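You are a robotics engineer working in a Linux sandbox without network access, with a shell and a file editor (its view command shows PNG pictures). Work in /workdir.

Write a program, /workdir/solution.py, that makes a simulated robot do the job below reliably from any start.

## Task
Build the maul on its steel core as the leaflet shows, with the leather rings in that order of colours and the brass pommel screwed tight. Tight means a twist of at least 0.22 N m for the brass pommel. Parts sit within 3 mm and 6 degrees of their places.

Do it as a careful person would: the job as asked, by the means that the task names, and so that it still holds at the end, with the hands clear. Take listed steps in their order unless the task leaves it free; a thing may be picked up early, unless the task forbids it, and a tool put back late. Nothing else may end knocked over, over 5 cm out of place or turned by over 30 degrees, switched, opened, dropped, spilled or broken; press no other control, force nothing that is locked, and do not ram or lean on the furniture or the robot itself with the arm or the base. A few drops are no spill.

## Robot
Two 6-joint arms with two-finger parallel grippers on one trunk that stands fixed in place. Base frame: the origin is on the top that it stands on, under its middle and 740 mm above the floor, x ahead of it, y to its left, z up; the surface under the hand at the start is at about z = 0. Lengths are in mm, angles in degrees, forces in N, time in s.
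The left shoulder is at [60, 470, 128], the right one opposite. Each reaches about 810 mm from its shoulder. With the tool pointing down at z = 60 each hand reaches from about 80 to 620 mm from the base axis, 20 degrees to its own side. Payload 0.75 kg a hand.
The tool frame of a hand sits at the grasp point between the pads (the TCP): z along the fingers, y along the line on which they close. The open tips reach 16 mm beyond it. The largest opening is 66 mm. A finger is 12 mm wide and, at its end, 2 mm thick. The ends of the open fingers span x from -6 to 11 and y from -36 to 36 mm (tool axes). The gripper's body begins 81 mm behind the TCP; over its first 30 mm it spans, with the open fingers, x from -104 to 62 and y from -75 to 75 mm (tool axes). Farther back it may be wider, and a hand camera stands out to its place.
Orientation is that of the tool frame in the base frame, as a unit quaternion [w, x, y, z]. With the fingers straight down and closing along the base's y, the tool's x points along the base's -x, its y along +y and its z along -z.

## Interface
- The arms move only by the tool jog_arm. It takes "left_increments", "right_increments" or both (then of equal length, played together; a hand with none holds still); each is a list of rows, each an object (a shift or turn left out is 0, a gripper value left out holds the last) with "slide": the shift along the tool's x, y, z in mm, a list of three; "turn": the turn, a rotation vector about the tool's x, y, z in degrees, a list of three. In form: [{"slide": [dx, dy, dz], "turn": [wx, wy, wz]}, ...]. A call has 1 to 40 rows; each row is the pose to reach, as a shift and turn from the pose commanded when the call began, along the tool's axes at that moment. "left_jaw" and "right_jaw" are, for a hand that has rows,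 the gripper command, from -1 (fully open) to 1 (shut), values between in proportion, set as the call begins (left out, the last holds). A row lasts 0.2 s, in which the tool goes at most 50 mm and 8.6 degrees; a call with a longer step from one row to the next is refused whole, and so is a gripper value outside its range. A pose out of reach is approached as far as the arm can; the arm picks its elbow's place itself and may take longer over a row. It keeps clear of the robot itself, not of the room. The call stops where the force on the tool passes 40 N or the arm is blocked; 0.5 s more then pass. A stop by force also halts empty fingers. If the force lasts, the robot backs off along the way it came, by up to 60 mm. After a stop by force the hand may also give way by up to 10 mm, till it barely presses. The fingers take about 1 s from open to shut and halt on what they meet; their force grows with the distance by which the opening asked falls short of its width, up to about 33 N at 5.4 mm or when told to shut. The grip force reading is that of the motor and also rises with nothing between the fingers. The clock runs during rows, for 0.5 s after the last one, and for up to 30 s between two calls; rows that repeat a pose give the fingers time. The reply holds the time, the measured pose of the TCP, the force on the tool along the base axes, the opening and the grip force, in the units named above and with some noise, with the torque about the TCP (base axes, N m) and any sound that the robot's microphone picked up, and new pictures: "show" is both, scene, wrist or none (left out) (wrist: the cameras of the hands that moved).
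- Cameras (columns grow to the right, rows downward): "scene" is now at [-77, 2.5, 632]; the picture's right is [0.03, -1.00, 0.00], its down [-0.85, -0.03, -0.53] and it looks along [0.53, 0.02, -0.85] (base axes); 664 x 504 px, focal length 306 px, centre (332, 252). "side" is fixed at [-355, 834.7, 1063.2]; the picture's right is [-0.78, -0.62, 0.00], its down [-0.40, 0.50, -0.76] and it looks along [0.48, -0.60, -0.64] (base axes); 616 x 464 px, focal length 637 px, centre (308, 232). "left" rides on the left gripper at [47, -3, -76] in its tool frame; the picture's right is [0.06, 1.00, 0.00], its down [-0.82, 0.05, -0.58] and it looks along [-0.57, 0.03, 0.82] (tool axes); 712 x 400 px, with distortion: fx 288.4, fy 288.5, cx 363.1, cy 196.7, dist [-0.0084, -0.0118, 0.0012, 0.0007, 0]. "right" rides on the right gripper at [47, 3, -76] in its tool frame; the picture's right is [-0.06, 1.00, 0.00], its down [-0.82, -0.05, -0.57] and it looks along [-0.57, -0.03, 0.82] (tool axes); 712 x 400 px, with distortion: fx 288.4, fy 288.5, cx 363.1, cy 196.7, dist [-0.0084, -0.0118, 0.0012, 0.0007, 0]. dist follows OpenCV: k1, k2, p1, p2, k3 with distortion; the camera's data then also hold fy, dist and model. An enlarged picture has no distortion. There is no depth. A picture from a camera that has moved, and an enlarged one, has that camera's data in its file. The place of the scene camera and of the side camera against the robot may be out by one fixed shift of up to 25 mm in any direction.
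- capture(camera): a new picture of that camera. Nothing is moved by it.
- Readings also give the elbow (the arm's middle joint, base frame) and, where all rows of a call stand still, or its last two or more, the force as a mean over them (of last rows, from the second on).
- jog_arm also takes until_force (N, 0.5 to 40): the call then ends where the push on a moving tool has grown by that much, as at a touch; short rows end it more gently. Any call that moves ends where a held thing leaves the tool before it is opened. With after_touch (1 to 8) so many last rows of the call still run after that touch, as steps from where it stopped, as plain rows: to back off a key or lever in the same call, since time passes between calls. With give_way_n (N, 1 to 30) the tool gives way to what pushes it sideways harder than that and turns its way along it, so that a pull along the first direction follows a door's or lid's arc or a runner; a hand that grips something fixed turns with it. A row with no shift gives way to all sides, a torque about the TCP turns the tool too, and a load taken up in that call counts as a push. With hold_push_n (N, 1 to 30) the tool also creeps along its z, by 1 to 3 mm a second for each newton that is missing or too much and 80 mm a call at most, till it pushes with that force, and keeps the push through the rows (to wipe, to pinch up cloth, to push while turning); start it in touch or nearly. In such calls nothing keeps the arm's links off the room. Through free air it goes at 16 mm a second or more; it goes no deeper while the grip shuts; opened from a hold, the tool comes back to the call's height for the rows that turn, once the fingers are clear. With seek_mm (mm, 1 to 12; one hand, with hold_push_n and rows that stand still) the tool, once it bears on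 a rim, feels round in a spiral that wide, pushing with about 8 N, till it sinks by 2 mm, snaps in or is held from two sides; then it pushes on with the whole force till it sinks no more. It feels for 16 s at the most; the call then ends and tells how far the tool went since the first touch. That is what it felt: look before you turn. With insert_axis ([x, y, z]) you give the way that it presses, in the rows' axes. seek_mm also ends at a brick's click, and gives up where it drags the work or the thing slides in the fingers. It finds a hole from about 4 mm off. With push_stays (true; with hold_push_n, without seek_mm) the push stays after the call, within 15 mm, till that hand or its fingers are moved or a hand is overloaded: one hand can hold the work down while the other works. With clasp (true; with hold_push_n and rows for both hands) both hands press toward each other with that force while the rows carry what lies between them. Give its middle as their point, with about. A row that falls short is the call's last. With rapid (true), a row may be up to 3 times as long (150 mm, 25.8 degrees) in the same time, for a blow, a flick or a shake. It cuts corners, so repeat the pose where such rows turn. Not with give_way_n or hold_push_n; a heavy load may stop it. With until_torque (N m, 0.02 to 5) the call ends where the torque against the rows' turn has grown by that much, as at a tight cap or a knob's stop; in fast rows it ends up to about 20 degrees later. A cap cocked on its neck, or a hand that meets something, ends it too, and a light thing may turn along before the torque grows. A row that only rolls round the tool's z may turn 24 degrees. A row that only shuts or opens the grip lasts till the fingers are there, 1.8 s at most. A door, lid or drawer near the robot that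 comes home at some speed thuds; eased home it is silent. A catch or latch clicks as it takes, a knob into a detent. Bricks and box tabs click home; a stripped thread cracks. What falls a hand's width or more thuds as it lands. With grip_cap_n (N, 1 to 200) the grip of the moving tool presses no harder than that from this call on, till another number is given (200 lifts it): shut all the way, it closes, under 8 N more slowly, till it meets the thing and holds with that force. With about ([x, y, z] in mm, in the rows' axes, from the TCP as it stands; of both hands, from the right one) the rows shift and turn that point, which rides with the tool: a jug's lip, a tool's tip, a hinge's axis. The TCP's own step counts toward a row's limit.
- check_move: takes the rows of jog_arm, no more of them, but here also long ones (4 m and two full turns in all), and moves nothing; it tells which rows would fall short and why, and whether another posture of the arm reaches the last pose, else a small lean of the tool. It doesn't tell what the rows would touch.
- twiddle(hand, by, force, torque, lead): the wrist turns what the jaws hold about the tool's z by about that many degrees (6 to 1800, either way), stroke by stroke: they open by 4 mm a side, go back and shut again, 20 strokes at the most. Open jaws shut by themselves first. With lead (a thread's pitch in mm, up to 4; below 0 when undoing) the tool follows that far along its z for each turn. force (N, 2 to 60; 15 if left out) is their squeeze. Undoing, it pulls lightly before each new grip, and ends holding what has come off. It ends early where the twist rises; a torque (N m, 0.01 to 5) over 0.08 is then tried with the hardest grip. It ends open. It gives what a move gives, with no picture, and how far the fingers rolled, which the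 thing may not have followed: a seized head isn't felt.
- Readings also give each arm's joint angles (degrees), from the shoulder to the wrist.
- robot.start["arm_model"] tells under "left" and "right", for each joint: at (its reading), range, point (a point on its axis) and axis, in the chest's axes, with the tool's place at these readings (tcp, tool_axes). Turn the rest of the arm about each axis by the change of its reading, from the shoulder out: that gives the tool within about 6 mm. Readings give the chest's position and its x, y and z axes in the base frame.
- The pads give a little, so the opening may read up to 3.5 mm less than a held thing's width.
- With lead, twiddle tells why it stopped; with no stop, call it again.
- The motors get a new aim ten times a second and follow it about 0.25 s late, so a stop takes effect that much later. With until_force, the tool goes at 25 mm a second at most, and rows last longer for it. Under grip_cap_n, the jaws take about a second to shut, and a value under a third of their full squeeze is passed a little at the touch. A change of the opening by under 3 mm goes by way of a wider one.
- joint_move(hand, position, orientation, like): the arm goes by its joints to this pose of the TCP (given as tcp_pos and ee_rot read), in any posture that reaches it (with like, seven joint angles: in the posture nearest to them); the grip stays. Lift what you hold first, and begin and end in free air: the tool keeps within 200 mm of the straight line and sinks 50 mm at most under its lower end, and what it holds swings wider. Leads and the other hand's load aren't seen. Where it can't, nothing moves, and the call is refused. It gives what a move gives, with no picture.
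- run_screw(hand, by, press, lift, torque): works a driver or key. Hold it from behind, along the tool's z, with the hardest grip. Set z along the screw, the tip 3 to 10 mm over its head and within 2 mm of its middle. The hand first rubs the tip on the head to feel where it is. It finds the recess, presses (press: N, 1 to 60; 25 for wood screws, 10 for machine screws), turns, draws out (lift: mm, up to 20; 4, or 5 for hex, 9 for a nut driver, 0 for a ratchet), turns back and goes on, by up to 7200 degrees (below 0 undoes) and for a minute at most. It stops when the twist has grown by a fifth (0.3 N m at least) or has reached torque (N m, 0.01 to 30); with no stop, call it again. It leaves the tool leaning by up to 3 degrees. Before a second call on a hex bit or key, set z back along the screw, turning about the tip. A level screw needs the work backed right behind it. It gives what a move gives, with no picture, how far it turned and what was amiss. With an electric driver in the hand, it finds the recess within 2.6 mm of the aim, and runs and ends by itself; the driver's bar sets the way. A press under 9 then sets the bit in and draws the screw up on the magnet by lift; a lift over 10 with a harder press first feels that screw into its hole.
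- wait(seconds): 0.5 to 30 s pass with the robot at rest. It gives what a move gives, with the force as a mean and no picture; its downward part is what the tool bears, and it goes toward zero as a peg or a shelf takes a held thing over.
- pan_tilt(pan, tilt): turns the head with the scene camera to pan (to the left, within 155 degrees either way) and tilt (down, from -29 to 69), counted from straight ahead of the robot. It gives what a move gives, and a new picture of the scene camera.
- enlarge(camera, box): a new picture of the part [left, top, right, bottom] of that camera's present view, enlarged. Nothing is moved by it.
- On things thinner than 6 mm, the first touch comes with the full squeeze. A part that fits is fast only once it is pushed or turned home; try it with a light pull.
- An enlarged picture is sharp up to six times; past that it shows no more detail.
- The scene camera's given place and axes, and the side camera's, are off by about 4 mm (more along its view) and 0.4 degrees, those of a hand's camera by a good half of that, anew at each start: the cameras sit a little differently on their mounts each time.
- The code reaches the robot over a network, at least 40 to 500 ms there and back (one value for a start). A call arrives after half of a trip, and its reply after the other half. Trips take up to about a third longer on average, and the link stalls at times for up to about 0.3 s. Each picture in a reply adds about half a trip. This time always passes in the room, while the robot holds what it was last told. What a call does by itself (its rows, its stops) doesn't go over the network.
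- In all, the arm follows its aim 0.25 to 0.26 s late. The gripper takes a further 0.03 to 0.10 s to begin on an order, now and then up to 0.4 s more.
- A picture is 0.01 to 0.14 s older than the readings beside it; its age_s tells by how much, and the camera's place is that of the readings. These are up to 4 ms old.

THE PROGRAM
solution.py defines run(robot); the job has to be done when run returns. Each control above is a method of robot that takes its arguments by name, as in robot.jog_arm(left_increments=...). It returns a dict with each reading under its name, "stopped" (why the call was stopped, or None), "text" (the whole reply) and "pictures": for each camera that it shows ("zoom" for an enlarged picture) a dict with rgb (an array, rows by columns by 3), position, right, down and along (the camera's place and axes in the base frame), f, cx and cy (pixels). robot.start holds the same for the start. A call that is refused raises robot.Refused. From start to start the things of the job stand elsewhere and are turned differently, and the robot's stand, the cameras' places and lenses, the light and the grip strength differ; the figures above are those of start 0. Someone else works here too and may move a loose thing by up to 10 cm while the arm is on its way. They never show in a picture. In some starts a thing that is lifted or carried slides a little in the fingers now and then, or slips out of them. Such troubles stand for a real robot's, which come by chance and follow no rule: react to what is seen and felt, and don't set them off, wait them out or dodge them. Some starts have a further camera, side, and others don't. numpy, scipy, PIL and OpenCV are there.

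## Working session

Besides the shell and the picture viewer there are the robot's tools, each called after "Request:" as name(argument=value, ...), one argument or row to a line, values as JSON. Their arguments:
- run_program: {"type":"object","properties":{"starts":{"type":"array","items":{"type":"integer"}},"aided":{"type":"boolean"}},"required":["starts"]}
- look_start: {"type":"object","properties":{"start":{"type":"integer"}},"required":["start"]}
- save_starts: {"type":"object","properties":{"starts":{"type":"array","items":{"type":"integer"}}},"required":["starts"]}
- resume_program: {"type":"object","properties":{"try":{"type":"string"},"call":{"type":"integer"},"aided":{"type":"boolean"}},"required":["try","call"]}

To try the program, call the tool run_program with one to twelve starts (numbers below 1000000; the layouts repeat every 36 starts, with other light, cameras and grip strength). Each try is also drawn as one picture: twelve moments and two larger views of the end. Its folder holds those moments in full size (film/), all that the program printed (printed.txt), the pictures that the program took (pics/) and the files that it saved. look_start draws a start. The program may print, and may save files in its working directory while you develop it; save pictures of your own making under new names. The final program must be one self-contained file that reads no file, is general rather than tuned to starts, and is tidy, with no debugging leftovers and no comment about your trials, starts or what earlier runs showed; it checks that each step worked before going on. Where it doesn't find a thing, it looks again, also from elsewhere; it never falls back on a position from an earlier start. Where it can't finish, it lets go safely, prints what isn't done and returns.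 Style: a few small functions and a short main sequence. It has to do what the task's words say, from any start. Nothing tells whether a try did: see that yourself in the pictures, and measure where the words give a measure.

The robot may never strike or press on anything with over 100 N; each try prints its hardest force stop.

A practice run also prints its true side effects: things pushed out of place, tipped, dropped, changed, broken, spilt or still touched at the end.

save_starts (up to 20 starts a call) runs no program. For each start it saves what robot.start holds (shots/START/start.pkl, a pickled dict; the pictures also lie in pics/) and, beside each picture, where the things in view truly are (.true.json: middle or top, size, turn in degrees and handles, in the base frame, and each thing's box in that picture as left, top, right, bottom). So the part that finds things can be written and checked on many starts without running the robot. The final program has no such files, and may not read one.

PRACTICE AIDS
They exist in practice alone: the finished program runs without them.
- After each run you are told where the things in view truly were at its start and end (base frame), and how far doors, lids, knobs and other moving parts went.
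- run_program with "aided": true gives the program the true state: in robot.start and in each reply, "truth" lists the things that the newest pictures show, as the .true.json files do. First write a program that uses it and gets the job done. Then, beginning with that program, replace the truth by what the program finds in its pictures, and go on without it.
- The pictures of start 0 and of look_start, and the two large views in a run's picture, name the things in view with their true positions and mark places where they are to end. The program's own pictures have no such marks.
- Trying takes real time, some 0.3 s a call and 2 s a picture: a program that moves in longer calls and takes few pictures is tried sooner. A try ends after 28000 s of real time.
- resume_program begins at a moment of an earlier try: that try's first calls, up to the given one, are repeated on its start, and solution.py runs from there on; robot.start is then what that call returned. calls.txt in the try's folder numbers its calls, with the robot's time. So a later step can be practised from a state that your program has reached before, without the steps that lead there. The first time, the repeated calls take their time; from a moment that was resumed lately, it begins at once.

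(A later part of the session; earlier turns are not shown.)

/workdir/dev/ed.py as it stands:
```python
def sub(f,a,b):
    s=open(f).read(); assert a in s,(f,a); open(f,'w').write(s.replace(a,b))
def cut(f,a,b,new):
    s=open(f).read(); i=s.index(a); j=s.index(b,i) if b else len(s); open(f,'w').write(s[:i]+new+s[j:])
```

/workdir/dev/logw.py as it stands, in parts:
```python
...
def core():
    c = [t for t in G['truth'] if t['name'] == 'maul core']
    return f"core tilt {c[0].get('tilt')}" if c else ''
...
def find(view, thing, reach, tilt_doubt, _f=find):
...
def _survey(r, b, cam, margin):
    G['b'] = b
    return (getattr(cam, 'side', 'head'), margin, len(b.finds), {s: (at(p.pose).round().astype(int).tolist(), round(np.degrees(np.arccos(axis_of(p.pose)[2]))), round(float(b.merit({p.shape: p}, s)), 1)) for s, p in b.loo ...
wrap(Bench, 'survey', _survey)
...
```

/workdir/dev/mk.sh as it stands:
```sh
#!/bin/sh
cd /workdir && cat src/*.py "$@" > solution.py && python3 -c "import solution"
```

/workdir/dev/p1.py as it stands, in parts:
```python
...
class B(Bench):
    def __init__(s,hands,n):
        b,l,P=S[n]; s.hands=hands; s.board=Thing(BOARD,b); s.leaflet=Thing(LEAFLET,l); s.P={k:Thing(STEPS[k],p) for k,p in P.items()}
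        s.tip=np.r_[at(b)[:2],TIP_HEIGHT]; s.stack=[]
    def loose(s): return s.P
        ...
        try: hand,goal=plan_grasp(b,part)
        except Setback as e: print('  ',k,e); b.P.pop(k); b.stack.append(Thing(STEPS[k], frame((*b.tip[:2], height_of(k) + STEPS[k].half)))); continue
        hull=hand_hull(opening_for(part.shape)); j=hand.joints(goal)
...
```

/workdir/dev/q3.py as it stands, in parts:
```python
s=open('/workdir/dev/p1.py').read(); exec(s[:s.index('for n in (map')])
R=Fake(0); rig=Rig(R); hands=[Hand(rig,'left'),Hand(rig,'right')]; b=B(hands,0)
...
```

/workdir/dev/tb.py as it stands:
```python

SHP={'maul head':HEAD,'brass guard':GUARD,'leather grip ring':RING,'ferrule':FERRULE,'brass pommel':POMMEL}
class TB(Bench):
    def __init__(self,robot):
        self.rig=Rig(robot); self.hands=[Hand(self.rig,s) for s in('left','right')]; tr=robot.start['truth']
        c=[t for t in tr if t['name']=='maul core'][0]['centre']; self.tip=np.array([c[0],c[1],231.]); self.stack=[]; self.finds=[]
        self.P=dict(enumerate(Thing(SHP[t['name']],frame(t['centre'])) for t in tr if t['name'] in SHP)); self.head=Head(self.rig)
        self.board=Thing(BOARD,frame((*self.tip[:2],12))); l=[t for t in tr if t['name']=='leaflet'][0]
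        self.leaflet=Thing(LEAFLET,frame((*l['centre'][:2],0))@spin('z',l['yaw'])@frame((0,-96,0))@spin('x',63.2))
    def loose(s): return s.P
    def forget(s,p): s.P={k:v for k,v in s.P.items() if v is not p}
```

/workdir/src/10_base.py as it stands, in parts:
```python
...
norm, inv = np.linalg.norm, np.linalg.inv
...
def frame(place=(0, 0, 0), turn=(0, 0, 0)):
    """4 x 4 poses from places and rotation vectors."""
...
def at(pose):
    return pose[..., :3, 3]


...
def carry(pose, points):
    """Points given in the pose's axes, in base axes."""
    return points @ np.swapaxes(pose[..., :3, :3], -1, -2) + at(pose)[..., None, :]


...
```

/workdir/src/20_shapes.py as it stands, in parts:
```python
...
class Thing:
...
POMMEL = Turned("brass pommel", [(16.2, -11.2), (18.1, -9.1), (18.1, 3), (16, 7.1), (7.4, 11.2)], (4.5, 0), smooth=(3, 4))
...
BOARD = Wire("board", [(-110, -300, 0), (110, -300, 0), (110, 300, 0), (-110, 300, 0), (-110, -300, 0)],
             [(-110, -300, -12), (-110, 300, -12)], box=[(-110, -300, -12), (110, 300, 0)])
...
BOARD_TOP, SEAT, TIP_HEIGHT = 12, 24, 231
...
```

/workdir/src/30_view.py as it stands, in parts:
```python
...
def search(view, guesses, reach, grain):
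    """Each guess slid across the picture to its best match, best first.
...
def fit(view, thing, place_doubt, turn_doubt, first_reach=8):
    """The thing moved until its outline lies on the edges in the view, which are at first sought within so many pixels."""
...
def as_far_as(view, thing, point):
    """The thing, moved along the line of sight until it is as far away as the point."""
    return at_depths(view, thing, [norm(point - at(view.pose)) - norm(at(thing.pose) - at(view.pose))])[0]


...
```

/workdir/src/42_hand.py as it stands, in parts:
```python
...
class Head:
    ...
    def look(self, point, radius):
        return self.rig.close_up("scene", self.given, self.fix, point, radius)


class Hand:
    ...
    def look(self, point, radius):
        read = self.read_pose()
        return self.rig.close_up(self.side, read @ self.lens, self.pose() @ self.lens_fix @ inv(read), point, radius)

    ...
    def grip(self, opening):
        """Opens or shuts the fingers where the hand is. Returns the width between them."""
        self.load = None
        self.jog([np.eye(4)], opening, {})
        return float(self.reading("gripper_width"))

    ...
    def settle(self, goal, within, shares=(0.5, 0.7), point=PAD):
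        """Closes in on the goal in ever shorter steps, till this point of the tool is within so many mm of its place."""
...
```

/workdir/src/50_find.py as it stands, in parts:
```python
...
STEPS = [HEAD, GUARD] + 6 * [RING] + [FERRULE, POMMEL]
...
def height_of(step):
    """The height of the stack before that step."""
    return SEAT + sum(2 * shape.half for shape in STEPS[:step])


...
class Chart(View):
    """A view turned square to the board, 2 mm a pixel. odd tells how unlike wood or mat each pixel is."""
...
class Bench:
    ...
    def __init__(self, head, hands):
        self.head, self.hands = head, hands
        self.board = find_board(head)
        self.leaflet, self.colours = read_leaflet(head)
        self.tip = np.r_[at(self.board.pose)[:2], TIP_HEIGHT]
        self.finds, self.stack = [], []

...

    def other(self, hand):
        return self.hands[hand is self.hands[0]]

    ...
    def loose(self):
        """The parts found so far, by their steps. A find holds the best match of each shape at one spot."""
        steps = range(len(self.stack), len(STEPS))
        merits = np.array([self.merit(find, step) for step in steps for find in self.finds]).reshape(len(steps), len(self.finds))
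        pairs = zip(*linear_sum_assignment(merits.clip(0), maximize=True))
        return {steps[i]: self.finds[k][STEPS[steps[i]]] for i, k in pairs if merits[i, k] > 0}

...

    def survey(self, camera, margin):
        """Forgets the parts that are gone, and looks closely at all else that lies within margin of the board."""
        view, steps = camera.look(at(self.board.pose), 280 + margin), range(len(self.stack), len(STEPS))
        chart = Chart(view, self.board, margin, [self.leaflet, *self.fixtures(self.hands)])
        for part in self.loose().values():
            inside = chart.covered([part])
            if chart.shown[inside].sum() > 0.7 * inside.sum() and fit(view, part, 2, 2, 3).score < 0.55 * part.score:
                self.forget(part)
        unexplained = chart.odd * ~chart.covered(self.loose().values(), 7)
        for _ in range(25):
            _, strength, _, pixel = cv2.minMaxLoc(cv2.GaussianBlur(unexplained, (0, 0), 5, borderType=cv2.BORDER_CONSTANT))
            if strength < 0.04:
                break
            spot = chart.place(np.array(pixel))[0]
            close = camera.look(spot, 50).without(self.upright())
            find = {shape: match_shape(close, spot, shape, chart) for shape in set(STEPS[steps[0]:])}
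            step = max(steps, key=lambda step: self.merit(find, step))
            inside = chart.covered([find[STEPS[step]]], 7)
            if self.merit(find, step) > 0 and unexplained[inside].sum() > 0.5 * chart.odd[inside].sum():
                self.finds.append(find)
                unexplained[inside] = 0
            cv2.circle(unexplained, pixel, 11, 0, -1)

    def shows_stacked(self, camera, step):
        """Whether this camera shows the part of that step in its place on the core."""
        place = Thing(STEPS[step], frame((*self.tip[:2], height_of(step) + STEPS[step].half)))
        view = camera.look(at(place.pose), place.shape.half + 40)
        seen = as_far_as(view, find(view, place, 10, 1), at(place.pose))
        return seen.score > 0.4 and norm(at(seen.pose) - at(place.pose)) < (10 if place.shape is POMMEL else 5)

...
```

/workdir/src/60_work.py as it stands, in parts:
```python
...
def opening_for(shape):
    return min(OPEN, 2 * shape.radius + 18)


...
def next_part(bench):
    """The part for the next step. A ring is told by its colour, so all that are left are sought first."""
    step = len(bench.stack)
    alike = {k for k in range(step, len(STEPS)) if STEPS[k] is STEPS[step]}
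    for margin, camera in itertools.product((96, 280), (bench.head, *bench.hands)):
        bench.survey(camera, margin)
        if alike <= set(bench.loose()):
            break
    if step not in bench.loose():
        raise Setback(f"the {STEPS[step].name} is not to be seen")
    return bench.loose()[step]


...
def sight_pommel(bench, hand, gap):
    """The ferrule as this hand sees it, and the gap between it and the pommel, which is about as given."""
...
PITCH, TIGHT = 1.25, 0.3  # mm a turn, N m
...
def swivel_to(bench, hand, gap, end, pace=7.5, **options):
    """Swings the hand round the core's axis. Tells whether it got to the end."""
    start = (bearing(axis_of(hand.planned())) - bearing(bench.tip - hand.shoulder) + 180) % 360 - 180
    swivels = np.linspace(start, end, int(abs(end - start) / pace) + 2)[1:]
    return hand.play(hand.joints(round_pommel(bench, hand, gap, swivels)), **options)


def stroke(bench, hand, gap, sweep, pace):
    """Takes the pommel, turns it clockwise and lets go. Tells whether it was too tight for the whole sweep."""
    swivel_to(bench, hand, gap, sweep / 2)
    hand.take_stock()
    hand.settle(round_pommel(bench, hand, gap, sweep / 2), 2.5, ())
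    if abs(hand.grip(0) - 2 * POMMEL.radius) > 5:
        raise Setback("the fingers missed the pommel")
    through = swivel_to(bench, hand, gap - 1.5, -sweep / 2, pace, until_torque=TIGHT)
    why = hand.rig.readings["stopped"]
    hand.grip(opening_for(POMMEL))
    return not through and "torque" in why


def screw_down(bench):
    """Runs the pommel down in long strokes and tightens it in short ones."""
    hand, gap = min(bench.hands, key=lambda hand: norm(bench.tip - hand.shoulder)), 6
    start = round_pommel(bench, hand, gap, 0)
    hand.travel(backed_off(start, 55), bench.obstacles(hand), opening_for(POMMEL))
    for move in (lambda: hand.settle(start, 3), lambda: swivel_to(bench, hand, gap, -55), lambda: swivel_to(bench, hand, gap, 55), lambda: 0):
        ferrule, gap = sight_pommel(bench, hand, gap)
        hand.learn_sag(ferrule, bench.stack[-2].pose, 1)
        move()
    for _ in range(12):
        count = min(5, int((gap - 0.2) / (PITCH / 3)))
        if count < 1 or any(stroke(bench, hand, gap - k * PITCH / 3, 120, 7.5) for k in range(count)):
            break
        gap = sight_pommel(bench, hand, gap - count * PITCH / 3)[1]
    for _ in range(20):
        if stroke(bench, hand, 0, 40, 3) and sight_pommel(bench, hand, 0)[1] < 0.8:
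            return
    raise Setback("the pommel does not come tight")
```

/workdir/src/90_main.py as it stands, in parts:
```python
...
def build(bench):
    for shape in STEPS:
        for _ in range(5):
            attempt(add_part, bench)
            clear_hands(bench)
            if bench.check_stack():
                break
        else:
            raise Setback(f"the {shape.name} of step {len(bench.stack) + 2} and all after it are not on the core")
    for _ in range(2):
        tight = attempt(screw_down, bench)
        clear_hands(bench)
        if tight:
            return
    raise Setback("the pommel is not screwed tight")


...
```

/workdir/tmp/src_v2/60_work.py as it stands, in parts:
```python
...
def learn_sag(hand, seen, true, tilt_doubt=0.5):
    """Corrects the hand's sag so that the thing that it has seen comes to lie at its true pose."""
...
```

View /workdir/tmp/m.png

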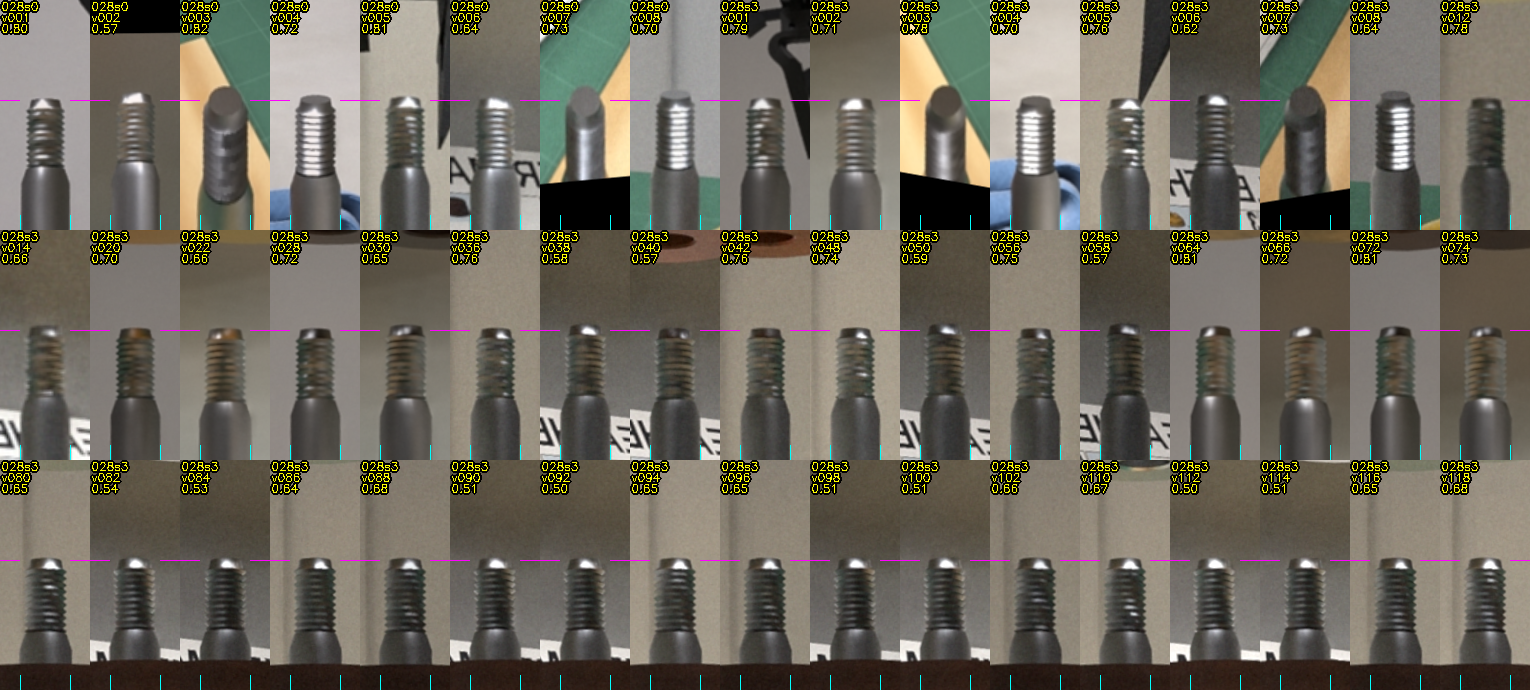

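```bash
cd /workdir && python3 - <<'EOF'
exec(open('dev/ed.py').read())
f='src/60_work.py'
cut(f,'''    through = swivel_to(''','def screw_down','''    swivel_to(bench, hand, gap - 1.5, -sweep / 2, pace, until_torque=TIGHT)
    tight = "torque" in (hand.stopped or "")
    hand.grip(opening_for(POMMEL))
    return tight


''')
cut(f,'''    for move in (lambda''','''    for _ in range(12)''','''    for swivel in (None, 0, -55, 55):
        if swivel is not None:
            swivel_to(bench, hand, gap, swivel) if swivel else hand.settle(start, 3)
        ferrule, gap = sight_pommel(bench, hand, gap)
        hand.learn_sag(ferrule, bench.stack[-2].pose, 1)
''')
f='src/50_find.py'
cut(f,'''        self.tip = np.r_''','''    def other(''','''        self.finds, self.step = [], 0

    @property
    def tip(self):
        return np.r_[at(self.board.pose)[:2], TIP_HEIGHT]

    @property
    def top(self):
        return height_of(self.step)

    @property
    def stack(self):
        return [self.stacked(step) for step in range(self.step)]

    def stacked(self, step):
        return Thing(STEPS[step], frame((*self.tip[:2], height_of(step) + STEPS[step].half)))

''')
sub(f,'range(len(self.stack), len(STEPS))','range(self.step, len(STEPS))')
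sub(f,'set(STEPS[steps[0]:])','set(STEPS[self.step:])')
sub(f,'''        chart = Chart(view, self.board''','''        if camera is self.head:
            self.follow_board(view)
        chart = Chart(view, self.board''')
sub(f,'''    def survey(''','''    def follow_board(self, view):
        seen = fit(view, search(view, [self.board], 25, 2)[0], (20, 20, 0.01), (0.01, 0.01, 5))
        if seen.score > 0.5 and abs(carry(seen.pose, BOARD.corners) - carry(self.board.pose, BOARD.corners)).max() > 3:
            self.board = seen

    def survey(''')
cut(f,'    def shows_stacked',None,'''    def shows_stacked(self, camera):
        """Whether this camera shows the part of the present step in its place on the core."""
        place = self.stacked(self.step)
        view = camera.look(at(place.pose), place.shape.half + 40)
        seen = as_far_as(view, find(view, place, 10, 1), at(place.pose))
        return seen.score > 0.4 and norm(at(seen.pose) - at(place.pose)) < (10 if place.shape is POMMEL else 5)

    def check_stack(self):
        """Goes on to the next step if the present part sits on the core. Tells whether it does."""
        sits = any(self.shows_stacked(camera) for camera in (self.head, *self.hands))
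        self.step += sits
        return sits
''')
sub('src/60_work.py','step = len(bench.stack)\n','step = bench.step\n')
sub('src/90_main.py','len(bench.stack) + 2','bench.step + 2')
sub('dev/logw.py',"margin, len(b.finds), {","margin, b.tip, len(b.finds), {")
sub('dev/p1.py',"s.tip=np.r_[at(b)[:2],TIP_HEIGHT]; s.stack=[]","s.step=0")
sub('dev/p1.py',"b.stack.append(Thing(STEPS[k], frame((*b.tip[:2], height_of(k) + STEPS[k].half))))","b.step+=1")
sub('dev/tb.py',"self.tip=np.array([c[0],c[1],231.]); self.stack=[]","self.step=0")
sub('dev/tb.py',"*self.tip[:2],12","*c[:2],12")
EOF
dev/mk.sh dev/logw.py
```

```text
(no output)
```

Request:
run_program(
  starts=[3,0,17,9,4,2],
  aided=true,
)

```text
start 3: the program ran to its end; ended at 967 s after 531 calls; force stops 0; side effects: none; picture: runs/033_start3/film.png
truly, at the start (base frame, mm): maul head middle [345.0, 162.0, 47.0], turned 45.0 degrees; brass guard middle [254.0, -188.0, 19.0], turned 121.0 degrees; leather grip ring middle [228.0, -259.0, 9.0], turned -119.0 degrees; leather grip ring middle [492.0, 27.0, 9.0], turned -17.0 degrees; leather grip ring middle [281.0, -29.0, 21.0], turned 68.0 degrees; leather grip ring middle [428.0, 97.0, 21.0], turned -132.0 degrees; leather grip ring middle [507.0, -119.0, 9.0], turned 115.0 degrees; leather grip ring middle [298.0, 89.0, 21.0], turned 147.0 degrees; ferrule middle [283.0, 253.0, 17.0], turned -126.0 degrees; brass pommel middle [215.0, -59.0, 11.0], turned 9.0 degrees; maul core middle [360.0, 5.0, 122.0], turned -90.0 degrees; maul kit board middle [360.0, 5.0, 12.0], turned -90.0 degrees; leaflet middle [612.0, 288.0, 133.0], turned -92.0 degrees; polishing cloth middle [354.0, 483.0, 15.0], its own corners [[396.0, 429.0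, 1.0], [434.0, 554.0, 1.0], [428.0, 555.0, 1.0], [255.0, 512.0, 1.0]], 36% lying open
truly, at the end (base frame, mm): maul head middle [360.0, 6.0, 59.0], turned -101.0 degrees; brass guard middle [360.0, 6.0, 101.0], turned -84.0 degrees; leather grip ring middle [361.0, 5.0, 116.0], turned 111.0 degrees; leather grip ring middle [360.0, 5.0, 133.0], turned -58.0 degrees; leather grip ring middle [360.0, 5.0, 150.0], turned 71.0 degrees; leather grip ring middle [360.0, 5.0, 167.0], turned -118.0 degrees; leather grip ring middle [360.0, 5.0, 184.0], turned 127.0 degrees; leather grip ring middle [360.0, 5.0, 201.0], turned 153.0 degrees; ferrule middle [360.0, 6.0, 215.0], turned -20.0 degrees; brass pommel middle [360.0, 5.0, 231.0], turned -31.0 degrees; polishing cloth middle [354.0, 483.0, 15.0], its own corners [[396.0, 429.0, 1.0], [434.0, 554.0, 1.0], [428.0, 555.0, 1.0], [255.0, 512.0, 1.0]], 36% lying open; polishing cloth middle [381.0, -499.0, 15.0], its own corners [[456.0, -494.0, 1.0], [381.0, -450.0, 8.0], [242.0, -444.0, 1.0], [408.0, -573.0, 1.0]], 32% lying open; leaflet middle [612.0, 288.0, 133.0], turned -92.0 degrees; maul core middle [360.0, 5.0, 122.0], turned -90.0 degrees; maul kit board middle [360.0, 5.0, 12.0], turned -90.0 degrees
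The maul is built.

start 0: the program ran to its end; ended at 222 s after 151 calls; force stops 0; side effects: none; picture: runs/033_start0/film.png
truly, at the start (base frame, mm): maul head middle [140.0, -102.0, 26.0], turned -91.0 degrees; brass guard middle [321.0, -203.0, 19.0], turned 94.0 degrees; leather grip ring middle [157.0, -168.0, 9.0], turned -74.0 degrees; leather grip ring middle [333.0, 219.0, 21.0], turned -163.0 degrees; leather grip ring middle [435.0, -7.0, 14.0], turned 119.0 degrees; leather grip ring middle [226.0, 1.0, 21.0], turned -54.0 degrees; leather grip ring middle [351.0, -363.0, 9.0], turned 60.0 degrees; leather grip ring middle [201.0, 94.0, 21.0], turned -66.0 degrees; ferrule middle [459.0, -161.0, 5.0], turned -111.0 degrees; brass pommel middle [187.0, -248.0, 18.0], turned -77.0 degrees; polishing cloth middle [305.0, 433.0, 15.0], its own corners [[346.0, 379.0, 1.0], [384.0, 504.0, 1.0], [378.0, 505.0, 1.0], [206.0, 461.0, 1.0]], 36% lying open; leaflet middle [578.0, 307.0, 133.0], turned -86.0 degrees; polishing cloth middle [331.0, -549.0, 15.0], its own corners [[405.0, -544.0, 1.0], [331.0, -500.0, 8.0], [192.0, -494.0, 1.0], [358.0, -623.0, 1.0]], 32% lying open; maul core middle [310.0, -45.0, 122.0], turned -90.0 degrees; maul kit board middle [310.0, -45.0, 12.0], turned -90.0 degrees
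truly, at the end (base frame, mm): maul head middle [249.0, -145.0, 47.0], turned 50.0 degrees; brass guard middle [321.0, -203.0, 19.0], turned 94.0 degrees; leather grip ring middle [157.0, -168.0, 9.0], turned -74.0 degrees; leather grip ring middle [333.0, 219.0, 21.0], turned -163.0 degrees; leather grip ring middle [435.0, -7.0, 14.0], turned 119.0 degrees; leather grip ring middle [226.0, 1.0, 21.0], turned -54.0 degrees; leather grip ring middle [351.0, -363.0, 9.0], turned 60.0 degrees; leather grip ring middle [201.0, 94.0, 21.0], turned -66.0 degrees; ferrule middle [459.0, -161.0, 5.0], turned -111.0 degrees; brass pommel middle [187.0, -248.0, 18.0], turned -77.0 degrees; polishing cloth middle [305.0, 433.0, 15.0], its own corners [[346.0, 379.0, 1.0], [384.0, 504.0, 1.0], [378.0, 505.0, 1.0], [206.0, 461.0, 1.0]], 36% lying open; polishing cloth middle [331.0, -549.0, 15.0], its own corners [[405.0, -544.0, 1.0], [331.0, -500.0, 8.0], [192.0, -494.0, 1.0], [358.0, -623.0, 1.0]], 32% lying open; maul core middle [310.0, -45.0, 122.0], turned -90.0 degrees; leaflet middle [578.0, 307.0, 133.0], turned -86.0 degrees; maul kit board middle [310.0, -45.0, 12.0], turned -90.0 degrees
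Not done: the head of step 2 and all after it are not on the core.

start 17: the program ran to its end; ended at 291 s after 165 calls; force stops 0; side effects: none; picture: runs/033_start17/film.png
truly, at the start (base frame, mm): maul head middle [469.0, 340.0, 40.0], turned 161.0 degrees; brass guard middle [189.0, -4.0, 15.0], turned 121.0 degrees; leather grip ring middle [432.0, -187.0, 15.0], turned -63.0 degrees; leather grip ring middle [393.0, 79.0, 21.0], turned -145.0 degrees; leather grip ring middle [211.0, -147.0, 21.0], turned 175.0 degrees; leather grip ring middle [309.0, 364.0, 16.0], turned 173.0 degrees; leather grip ring middle [292.0, 132.0, 21.0], turned 10.0 degrees; leather grip ring middle [182.0, 148.0, 9.0], turned 86.0 degrees; ferrule middle [218.0, 359.0, 15.0], turned 84.0 degrees; brass pommel middle [325.0, -34.0, 23.0], turned -179.0 degrees; maul core middle [310.0, 55.0, 122.0], turned -90.0 degrees; maul kit board middle [310.0, 55.0, 12.0], turned -90.0 degrees; leaflet middle [588.0, 382.0, 133.0], turned -88.0 degrees; polishing cloth middle [305.0, 533.0, 15.0], its own corners [[346.0, 479.0, 1.0], [384.0, 604.0, 1.0], [378.0, 605.0, 1.0], [206.0, 561.0, 1.0]], 36% lying open
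truly, at the end (base frame, mm): maul head middle [369.0, 279.0, 47.0], turned 95.0 degrees; brass guard middle [189.0, -4.0, 15.0], turned 121.0 degrees; leather grip ring middle [432.0, -187.0, 15.0], turned -63.0 degrees; leather grip ring middle [393.0, 79.0, 21.0], turned -145.0 degrees; leather grip ring middle [211.0, -147.0, 21.0], turned 175.0 degrees; leather grip ring middle [309.0, 364.0, 16.0], turned 173.0 degrees; leather grip ring middle [292.0, 132.0, 21.0], turned 10.0 degrees; leather grip ring middle [182.0, 148.0, 9.0], turned 86.0 degrees; ferrule middle [218.0, 359.0, 15.0], turned 84.0 degrees; brass pommel middle [325.0, -34.0, 23.0], turned -179.0 degrees; polishing cloth middle [305.0, 533.0, 15.0], its own corners [[346.0, 479.0, 1.0], [384.0, 604.0, 1.0], [378.0, 605.0, 1.0], [206.0, 561.0, 1.0]], 36% lying open; polishing cloth middle [331.0, -449.0, 15.0], its own corners [[405.0, -444.0, 1.0], [331.0, -400.0, 8.0], [192.0, -394.0, 1.0], [358.0, -523.0, 1.0]], 32% lying open; maul core middle [310.0, 55.0, 122.0], turned -90.0 degrees; leaflet middle [589.0, 382.0, 133.0], turned -88.0 degrees; maul kit board middle [310.0, 55.0, 12.0], turned -90.0 degrees
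Not done: the head of step 2 and all after it are not on the core.

start 9: the program ran to its end; ended at 947 s after 518 calls; force stops 0; side effects: none; picture: runs/033_start9/film.png
truly, at the start (base frame, mm): maul head middle [164.0, 286.0, 35.0], turned -135.0 degrees; brass guard middle [298.0, -21.0, 19.0], turned 76.0 degrees; leather grip ring middle [313.0, -268.0, 16.0], turned 178.0 degrees; leather grip ring middle [431.0, 166.0, 15.0], turned -90.0 degrees; leather grip ring middle [361.0, -38.0, 21.0], turned 90.0 degrees; leather grip ring middle [381.0, -92.0, 21.0], turned -71.0 degrees; leather grip ring middle [167.0, -173.0, 9.0], turned 127.0 degrees; leather grip ring middle [317.0, 251.0, 21.0], turned 28.0 degrees; ferrule middle [201.0, 202.0, 17.0], turned -99.0 degrees; brass pommel middle [175.0, 125.0, 11.0], turned -61.0 degrees; maul core middle [310.0, 55.0, 122.0], turned -90.0 degrees; maul kit board middle [310.0, 55.0, 12.0], turned -90.0 degrees; leaflet middle [568.0, 324.0, 133.0], turned -94.0 degrees; polishing cloth middle [331.0, -449.0, 15.0], its own corners [[405.0, -444.0, 1.0], [331.0, -400.0, 8.0], [192.0, -394.0, 1.0], [358.0, -523.0, 1.0]], 32% lying open
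truly, at the end (base frame, mm): maul head middle [310.0, 55.0, 59.0], turned -135.0 degrees; brass guard middle [310.0, 55.0, 101.0], turned 81.0 degrees; leather grip ring middle [310.0, 55.0, 116.0], turned 61.0 degrees; leather grip ring middle [310.0, 55.0, 133.0], turned -135.0 degrees; leather grip ring middle [310.0, 55.0, 150.0], turned 137.0 degrees; leather grip ring middle [310.0, 55.0, 167.0], turned -33.0 degrees; leather grip ring middle [310.0, 55.0, 184.0], turned 122.0 degrees; leather grip ring middle [310.0, 56.0, 201.0], turned -154.0 degrees; ferrule middle [310.0, 56.0, 215.0], turned 59.0 degrees; brass pommel middle [310.0, 55.0, 231.0], turned -141.0 degrees; polishing cloth middle [305.0, 533.0, 15.0], its own corners [[346.0, 479.0, 1.0], [384.0, 604.0, 1.0], [378.0, 605.0, 1.0], [206.0, 561.0, 1.0]], 36% lying open; polishing cloth middle [331.0, -449.0, 15.0], its own corners [[405.0, -444.0, 1.0], [331.0, -400.0, 8.0], [192.0, -394.0, 1.0], [358.0, -523.0, 1.0]], 32% lying open; leaflet middle [568.0, 324.0, 133.0], turned -94.0 degrees; maul core middle [310.0, 55.0, 122.0], turned -91.0 degrees; maul kit board middle [310.0, 55.0, 12.0], turned -90.0 degrees
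Setback: the brass guard is not where it was.
The maul is built.

start 4: the program ran to its end; ended at 1121 s after 545 calls; force stops 0; side effects: none; picture: runs/033_start4/film.png
truly, at the start (base frame, mm): maul head middle [294.0, 285.0, 40.0], turned -163.0 degrees; brass guard middle [228.0, -125.0, 13.0], turned -74.0 degrees; leather grip ring middle [337.0, -218.0, 21.0], turned 144.0 degrees; leather grip ring middle [401.0, 18.0, 21.0], turned 131.0 degrees; leather grip ring middle [263.0, 71.0, 21.0], turned -20.0 degrees; leather grip ring middle [499.0, 207.0, 9.0], turned -165.0 degrees; leather grip ring middle [411.0, 104.0, 21.0], turned 18.0 degrees; leather grip ring middle [401.0, 248.0, 21.0], turned 70.0 degrees; ferrule middle [340.0, 76.0, 17.0], turned -127.0 degrees; brass pommel middle [295.0, -84.0, 23.0], turned -173.0 degrees; maul core middle [360.0, -45.0, 122.0], turned -90.0 degrees; maul kit board middle [360.0, -45.0, 12.0], turned -90.0 degrees; polishing cloth middle [355.0, 433.0, 15.0], its own corners [[396.0, 379.0, 1.0], [434.0, 504.0, 1.0], [428.0, 505.0, 1.0], [256.0, 461.0, 1.0]], 36% lying open; leaflet middle [639.0, 252.0, 133.0], turned -92.0 degrees
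truly, at the end (base frame, mm): maul head middle [360.0, -45.0, 59.0], turned 7.0 degrees; brass guard middle [360.0, -45.0, 101.0], turned 129.0 degrees; leather grip ring middle [360.0, -45.0, 201.0], turned -33.0 degrees; leather grip ring middle [360.0, -44.0, 133.0], turned 130.0 degrees; leather grip ring middle [360.0, -45.0, 150.0], turned -31.0 degrees; leather grip ring middle [360.0, -45.0, 167.0], turned 129.0 degrees; leather grip ring middle [360.0, -45.0, 184.0], turned 0.0 degrees; leather grip ring middle [360.0, -45.0, 116.0], turned -98.0 degrees; ferrule middle [360.0, -45.0, 215.0], turned -129.0 degrees; brass pommel middle [360.0, -45.0, 231.0], turned 110.0 degrees; polishing cloth middle [355.0, 433.0, 15.0], its own corners [[396.0, 379.0, 1.0], [434.0, 504.0, 1.0], [428.0, 505.0, 1.0], [256.0, 461.0, 1.0]], 36% lying open; polishing cloth middle [381.0, -549.0, 15.0], its own corners [[455.0, -544.0, 1.0], [381.0, -500.0, 8.0], [242.0, -494.0, 1.0], [408.0, -623.0, 1.0]], 32% lying open; maul core middle [360.0, -45.0, 122.0], turned -90.0 degrees; leaflet middle [639.0, 252.0, 133.0], turned -92.0 degrees; maul kit board middle [360.0, -45.0, 12.0], turned -90.0 degrees
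Setback: the leather ring is not where it was.
Setback: the pommel does not show on the core.
The maul is built.

start 2: the program ran to its end; ended at 17 s after 10 calls; force stops 0; side effects: none; picture: runs/033_start2/film.png
truly, at the start (base frame, mm): maul head middle [333.0, 216.0, 47.0], turned 139.0 degrees; brass guard middle [171.0, -137.0, 7.0], turned -177.0 degrees; leather grip ring middle [156.0, -64.0, 9.0], turned -45.0 degrees; leather grip ring middle [429.0, 238.0, 16.0], turned 90.0 degrees; leather grip ring middle [339.0, 28.0, 21.0], turned -117.0 degrees; leather grip ring middle [401.0, 118.0, 21.0], turned 137.0 degrees; leather grip ring middle [230.0, 65.0, 21.0], turned 151.0 degrees; leather grip ring middle [168.0, 21.0, 9.0], turned 74.0 degrees; ferrule middle [424.0, 32.0, 15.0], turned -2.0 degrees; brass pommel middle [237.0, -367.0, 11.0], turned 54.0 degrees; maul core middle [310.0, -45.0, 122.0], turned -90.0 degrees; maul kit board middle [310.0, -45.0, 12.0], turned -90.0 degrees; leaflet middle [564.0, 273.0, 133.0], turned -90.0 degrees; polishing cloth middle [305.0, 433.0, 15.0], its own corners [[346.0, 379.0, 1.0], [384.0, 504.0, 1.0], [378.0, 505.0, 1.0], [205.0, 461.0, 1.0]], 36% lying open
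truly, at the end (base frame, mm): maul head middle [333.0, 216.0, 47.0], turned 139.0 degrees; brass guard middle [171.0, -137.0, 7.0], turned -177.0 degrees; leather grip ring middle [156.0, -64.0, 9.0], turned -45.0 degrees; leather grip ring middle [429.0, 238.0, 16.0], turned 90.0 degrees; leather grip ring middle [339.0, 28.0, 21.0], turned -117.0 degrees; leather grip ring middle [401.0, 118.0, 21.0], turned 137.0 degrees; leather grip ring middle [230.0, 65.0, 21.0], turned 151.0 degrees; leather grip ring middle [168.0, 21.0, 9.0], turned 74.0 degrees; ferrule middle [424.0, 32.0, 15.0], turned -2.0 degrees; brass pommel middle [237.0, -367.0, 11.0], turned 54.0 degrees; polishing cloth middle [331.0, -549.0, 15.0], its own corners [[406.0, -544.0, 1.0], [331.0, -500.0, 8.0], [192.0, -494.0, 1.0], [358.0, -623.0, 1.0]], 32% lying open; polishing cloth middle [305.0, 433.0, 15.0], its own corners [[346.0, 379.0, 1.0], [384.0, 504.0, 1.0], [378.0, 505.0, 1.0], [205.0, 461.0, 1.0]], 36% lying open; leaflet middle [564.0, 273.0, 133.0], turned -90.0 degrees
Not done: the scene camera does not show the foot of its pole.
```

```bash
cd /workdir; for s in 0 17; do grep -E "=====|STOP|TEXT|PIN|OFF|SETB|standing|check_load \[|END" runs/033_start$s/log.txt | cut -c1-150; done; for s in 3 9 4; do echo == $s; grep -E "STOP|TEXT|PIN|OFF|SETB|REFU|END|enter F|sight_pommel [0-9-]" runs/033_start$s/log.txt | cut -c1-220; grep -o "core tilt [0-9]*" runs/033_start$s/log.txt | sort | uniq -c | tr '\n' ' '; done; grep swivel_to runs/033_start3/log.txt | cut -c1-100; ls runs/033_start2/pics
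```

```text
  40   68.4   plan_grasp ===== 0 head right [ 57.  23. 107.  37.  68.  35.] lean 55
  51   85.5   check_load [44.9 -0.5 32. ] [-47.1   0.3 -32.6]
  51   85.5   standing_place ok
  58  102.5   travel OFF left [-14.1  -2.2   6.9] 2.3
  63  102.5   plan_grasp ===== 0 head right [ 60.  -2. 128.   0.  28.  -0.] lean 25
  74  120.1   check_load [24.9 -0.3 51.2] [-24.6  -0.2 -51.8]
  74  120.1   standing_place ok
  80  131.2   travel OFF left [-14.4  -2.    7. ] 2.5
  85  131.2   plan_grasp ===== 0 head right [ 60.  -2. 128.   0.  29.  -1.] lean 25
  98  151.7   check_load [23.9 -0.5 51.1] [-24.2   0.1 -51.9]
  98  151.7   standing_place ok
 104  162.5   travel OFF left [-14.4  -1.9   7.2] 2.5
 109  162.5   plan_grasp ===== 0 head right [ 60.  -1. 128.   0.  29.  -0.] lean 25
 120  180.8   check_load [24.7 -0.5 52.3] [-24.   -0.1 -52. ]
 120  180.8   standing_place ok
 126  191.8   travel OFF left [-14.5  -1.9   7.3] 2.5
 131  191.8   plan_grasp ===== 0 head right [ 60.  -2. 128.   0.  28.  -1.] lean 25
 142  210.0   check_load [24.8 -0.6 51.1] [-24.3   0.1 -51.9]
 142  210.0   standing_place ok
 148  220.9   travel OFF left [-14.5  -1.9   7.4] 2.5
 151  220.9 END real 410 cpu 51
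  42   84.1   plan_grasp ===== 0 head left [-14.  12. 112. -10.  36.  -6.] lean 75
  54  109.9   check_load [50.5 -0.5 14.7] [-55.8   0.6 -13. ]
  54  109.9   standing_place ok
  69  126.8   plan_grasp ===== 0 head left [-27.  -6. 133.  -3.  28.   5.] lean 25
  80  155.3   check_load [25.   0.4 51.8] [-24.1  -0.2 -52. ]
  80  155.3   standing_place ok
  95  168.8   plan_grasp ===== 0 head left [-32.  -4. 131.   2.  28.  -3.] lean 25
 106  197.0   check_load [24.6  0.4 51.6] [-24.4  -0.2 -51.8]
 106  197.0   standing_place ok
 120  208.5   plan_grasp ===== 0 head left [-32.  -4. 131.   1.  28.  -3.] lean 25
 131  236.5   check_load [24.1  0.3 51.7] [-24.  -0. -52.]
 131  236.5   standing_place ok
 137  247.8   travel OFF right [ 5.2 -6.1  6.2] 1.7
 145  247.8   plan_grasp ===== 0 head left [-32.  -4. 131.   2.  28.  -3.] lean 25
 156  276.1   check_load [24.5  0.5 52.2] [-24.2  -0.4 -51.9]
 156  276.1   standing_place ok
 162  288.0   travel OFF right [ 5.2 -6.2  6.2] 1.7
 165  288.0 END real 506 cpu 73
== 3
 397  663.8   sight_pommel 8 -> 7.0
 405  679.6   sight_pommel 6 -> 0.2
 410  685.5   sight_pommel 0.2 -> 6.6
 412  688.6   sight_pommel 6.6 -> 6.9
 414  693.2   sight_pommel 6.9 -> 7.1
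 439  753.8   sight_pommel 5.0 -> 4.8
 460  814.6   sight_pommel 2.7 -> 2.7
 481  873.2   sight_pommel 0.6 -> 0.2
 526  958.4    STOP stopped in row 3 (left hand): the torque grew by the amount asked; the commanded pose is now the measured one ['left']
 528  959.6   sight_pommel 0 -> -1.0
 531  966.7 END real 2734 cpu 98
    127 core tilt 0 == 9
  53   88.0   travel OFF left [ 3.5 -5.8 -7.9] 1.0
  83  137.5   SETBACK in pick the brass guard is not where it was
 114  186.5   enter False [-0.6 -0.4 -8.7] [-1.4  1.9  2.7]
 398  645.3   sight_pommel 8 -> 7.5
 406  661.1   sight_pommel 6 -> 1.4
 412  668.4   sight_pommel 1.4 -> 7.1
 414  671.6   sight_pommel 7.1 -> 7.1
 416  676.1   sight_pommel 7.1 -> 7.1
 437  735.7   sight_pommel 5.0 -> 4.7
 458  799.0   sight_pommel 2.6 -> 2.5
 479  860.8   sight_pommel 0.5 -> 0.8
 484  874.9   sight_pommel 0.3 -> 0.2
 513  938.6    STOP stopped in row 3 (left hand): the torque grew by the amount asked; the commanded pose is now the measured one ['left']
 515  940.7   sight_pommel 0 -> -0.2
 518  947.2 END real 2680 cpu 93
    133 core tilt 0 == 4
 121  242.0   travel OFF left [  0.3  -2.3 -10. ] 1.5
 140  280.9   travel OFF right [-0.9 -5.6  8.6] 1.4
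 175  341.9   travel OFF right [ 0.5 -7.3  4.1] 2.4
 241  459.5   travel OFF right [ 1.2 -6.5  5.6] 2.4
 245  464.6   SETBACK in pick the leather ring is not where it was
 246  468.5   travel OFF right [ 1.5 -6.5  7.7] 2.5
 283  528.7   travel OFF right [-0.3 -6.9  2.9] 2.1
 382  707.0   sight_pommel 8 -> 9.9
 382  707.0   enter False [ 0.2  0.6 -1.3] [ 8.6 11.9  9.8]
 402  743.8   sight_pommel 8 -> 9.9
 402  743.8   enter False [ 2.6 -0.7 -0.5] [10.1 12.8 11.1]
 420  777.7   sight_pommel 8 -> 6.8
 428  795.5   SETBACK in sight_pommel the pommel does not show on the core
 428  795.5   SETBACK in screw_down the pommel does not show on the core
 433  805.8   sight_pommel 6 -> -1.0
 437  811.2   sight_pommel -1.0 -> 6.5
 439  814.6   sight_pommel 6.5 -> 7.0
 441  819.3   sight_pommel 7.0 -> 6.9
 466  890.3   sight_pommel 4.8 -> 5.1
 487  960.0   sight_pommel 3.0 -> 3.0
 508 1028.3   sight_pommel 1.0 -> 0.7
 513 1042.5   sight_pommel 0.3 -> 1.0
 522 1070.7   sight_pommel 0.2 -> 0.7
 525 1081.7    STOP stopped in row 8 (right hand): the torque grew by the amount asked; the commanded pose is now the measured one ['right']
 540 1112.3    STOP stopped in row 3 (right hand): the torque grew by the amount asked; the commanded pose is now the measured one ['right']
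 542 1114.1   sight_pommel 0 -> -0.3
 545 1121.0 END real 3110 cpu 105
    152 core tilt 0  420  703.8   swivel_to True -60.0 [-0.03, -0.48, 0.28] [-15.7  11.3   0.4]
 425  716.6   swivel_to True -60.0 [-0.19, -0.52, 0.32] [-16.   11.8  -5.4]
 429  728.6   swivel_to True -60.0 [-0.13, -0.48, 0.24] [-15.   11.6  -1.3]
 433  740.3   swivel_to True -60.0 [-0.01, -0.26, 0.23] [-15.8  11.9   0.1]
 437  752.8   swivel_to True -60.0 [-0.12, -0.39, 0.22] [-16.2  11.6  -2.9]
 442  765.3   swivel_to True -60.0 [-0.12, -0.47, 0.23] [-16.3  11.1   0.3]
 446  777.3   swivel_to True -60.0 [-0.04, -0.29, 0.26] [-17.8  14.    0.2]
 450  789.1   swivel_to True -60.0 [-0.08, -0.4, 0.31] [-15.9  11.9   0.5]
 454  801.1   swivel_to True -60.0 [-0.13, -0.39, 0.2] [-15.5  11.    0. ]
 458  813.5   swivel_to True -60.0 [-0.14, -0.4, 0.24] [-14.9  12.7  -0.3]
 463  825.5   swivel_to True -60.0 [-0.15, -0.43, 0.24] [-14.5  11.1   0.1]
 467  837.3   swivel_to True -60.0 [-0.04, -0.43, 0.33] [-15.   10.8   0.7]
 471  849.0   swivel_to True -60.0 [-0.13, -0.41, 0.29] [-15.7  13.1  -1.6]
 475  860.8   swivel_to True -60.0 [-0.06, -0.38, 0.23] [-14.4  10.7  -0.3]
 479  872.2   swivel_to True -60.0 [0.2, -0.16, 0.11] [-16.5  10.5   0.1]
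 484  882.1   swivel_to True -20.0 [-0.21, -0.12, 0.22] [-10.7  10.7   0.3]
 488  890.6   swivel_to True -20.0 [-0.24, -0.13, 0.19] [-12.1   9.2   0.6]
 495  902.0   swivel_to True -20.0 [-0.25, -0.24, 0.18] [-10.3   8.5   0. ]
 500  911.2   swivel_to True -20.0 [-0.12, 0.02, 0.18] [-9.7  6.6  0. ]
 505  921.4   swivel_to True -20.0 [-0.16, -0.07, 0.18] [-10.7  10.1   0.5]
 512  933.5   swivel_to True -20.0 [-0.15, -0.26, 0.22] [-11.7   9.4   0.4]
 517  942.5   swivel_to True -20.0 [-0.18, -0.19, 0.24] [-9.4  8.6  0.1]
 522  952.9   swivel_to True -20.0 [-0.13, -0.17, 0.26] [-10.9   8.6   0.3]
 526  958.4   swivel_to False -20.0 [-0.41, 0.03, -0.18] [-4.7 14.6 -3.1]
000_left.json
000_left.png
000_right.json
000_right.png
000_scene.json
000_scene.png
000_side.json
000_side.png
001_zoom.json
001_zoom.png
005_zoom.json
005_zoom.png
009_scene.json
009_scene.png
010_zoom.json
010_zoom.png
011_zoom.json
011_zoom.png
012_zoom.json
012_zoom.png
```

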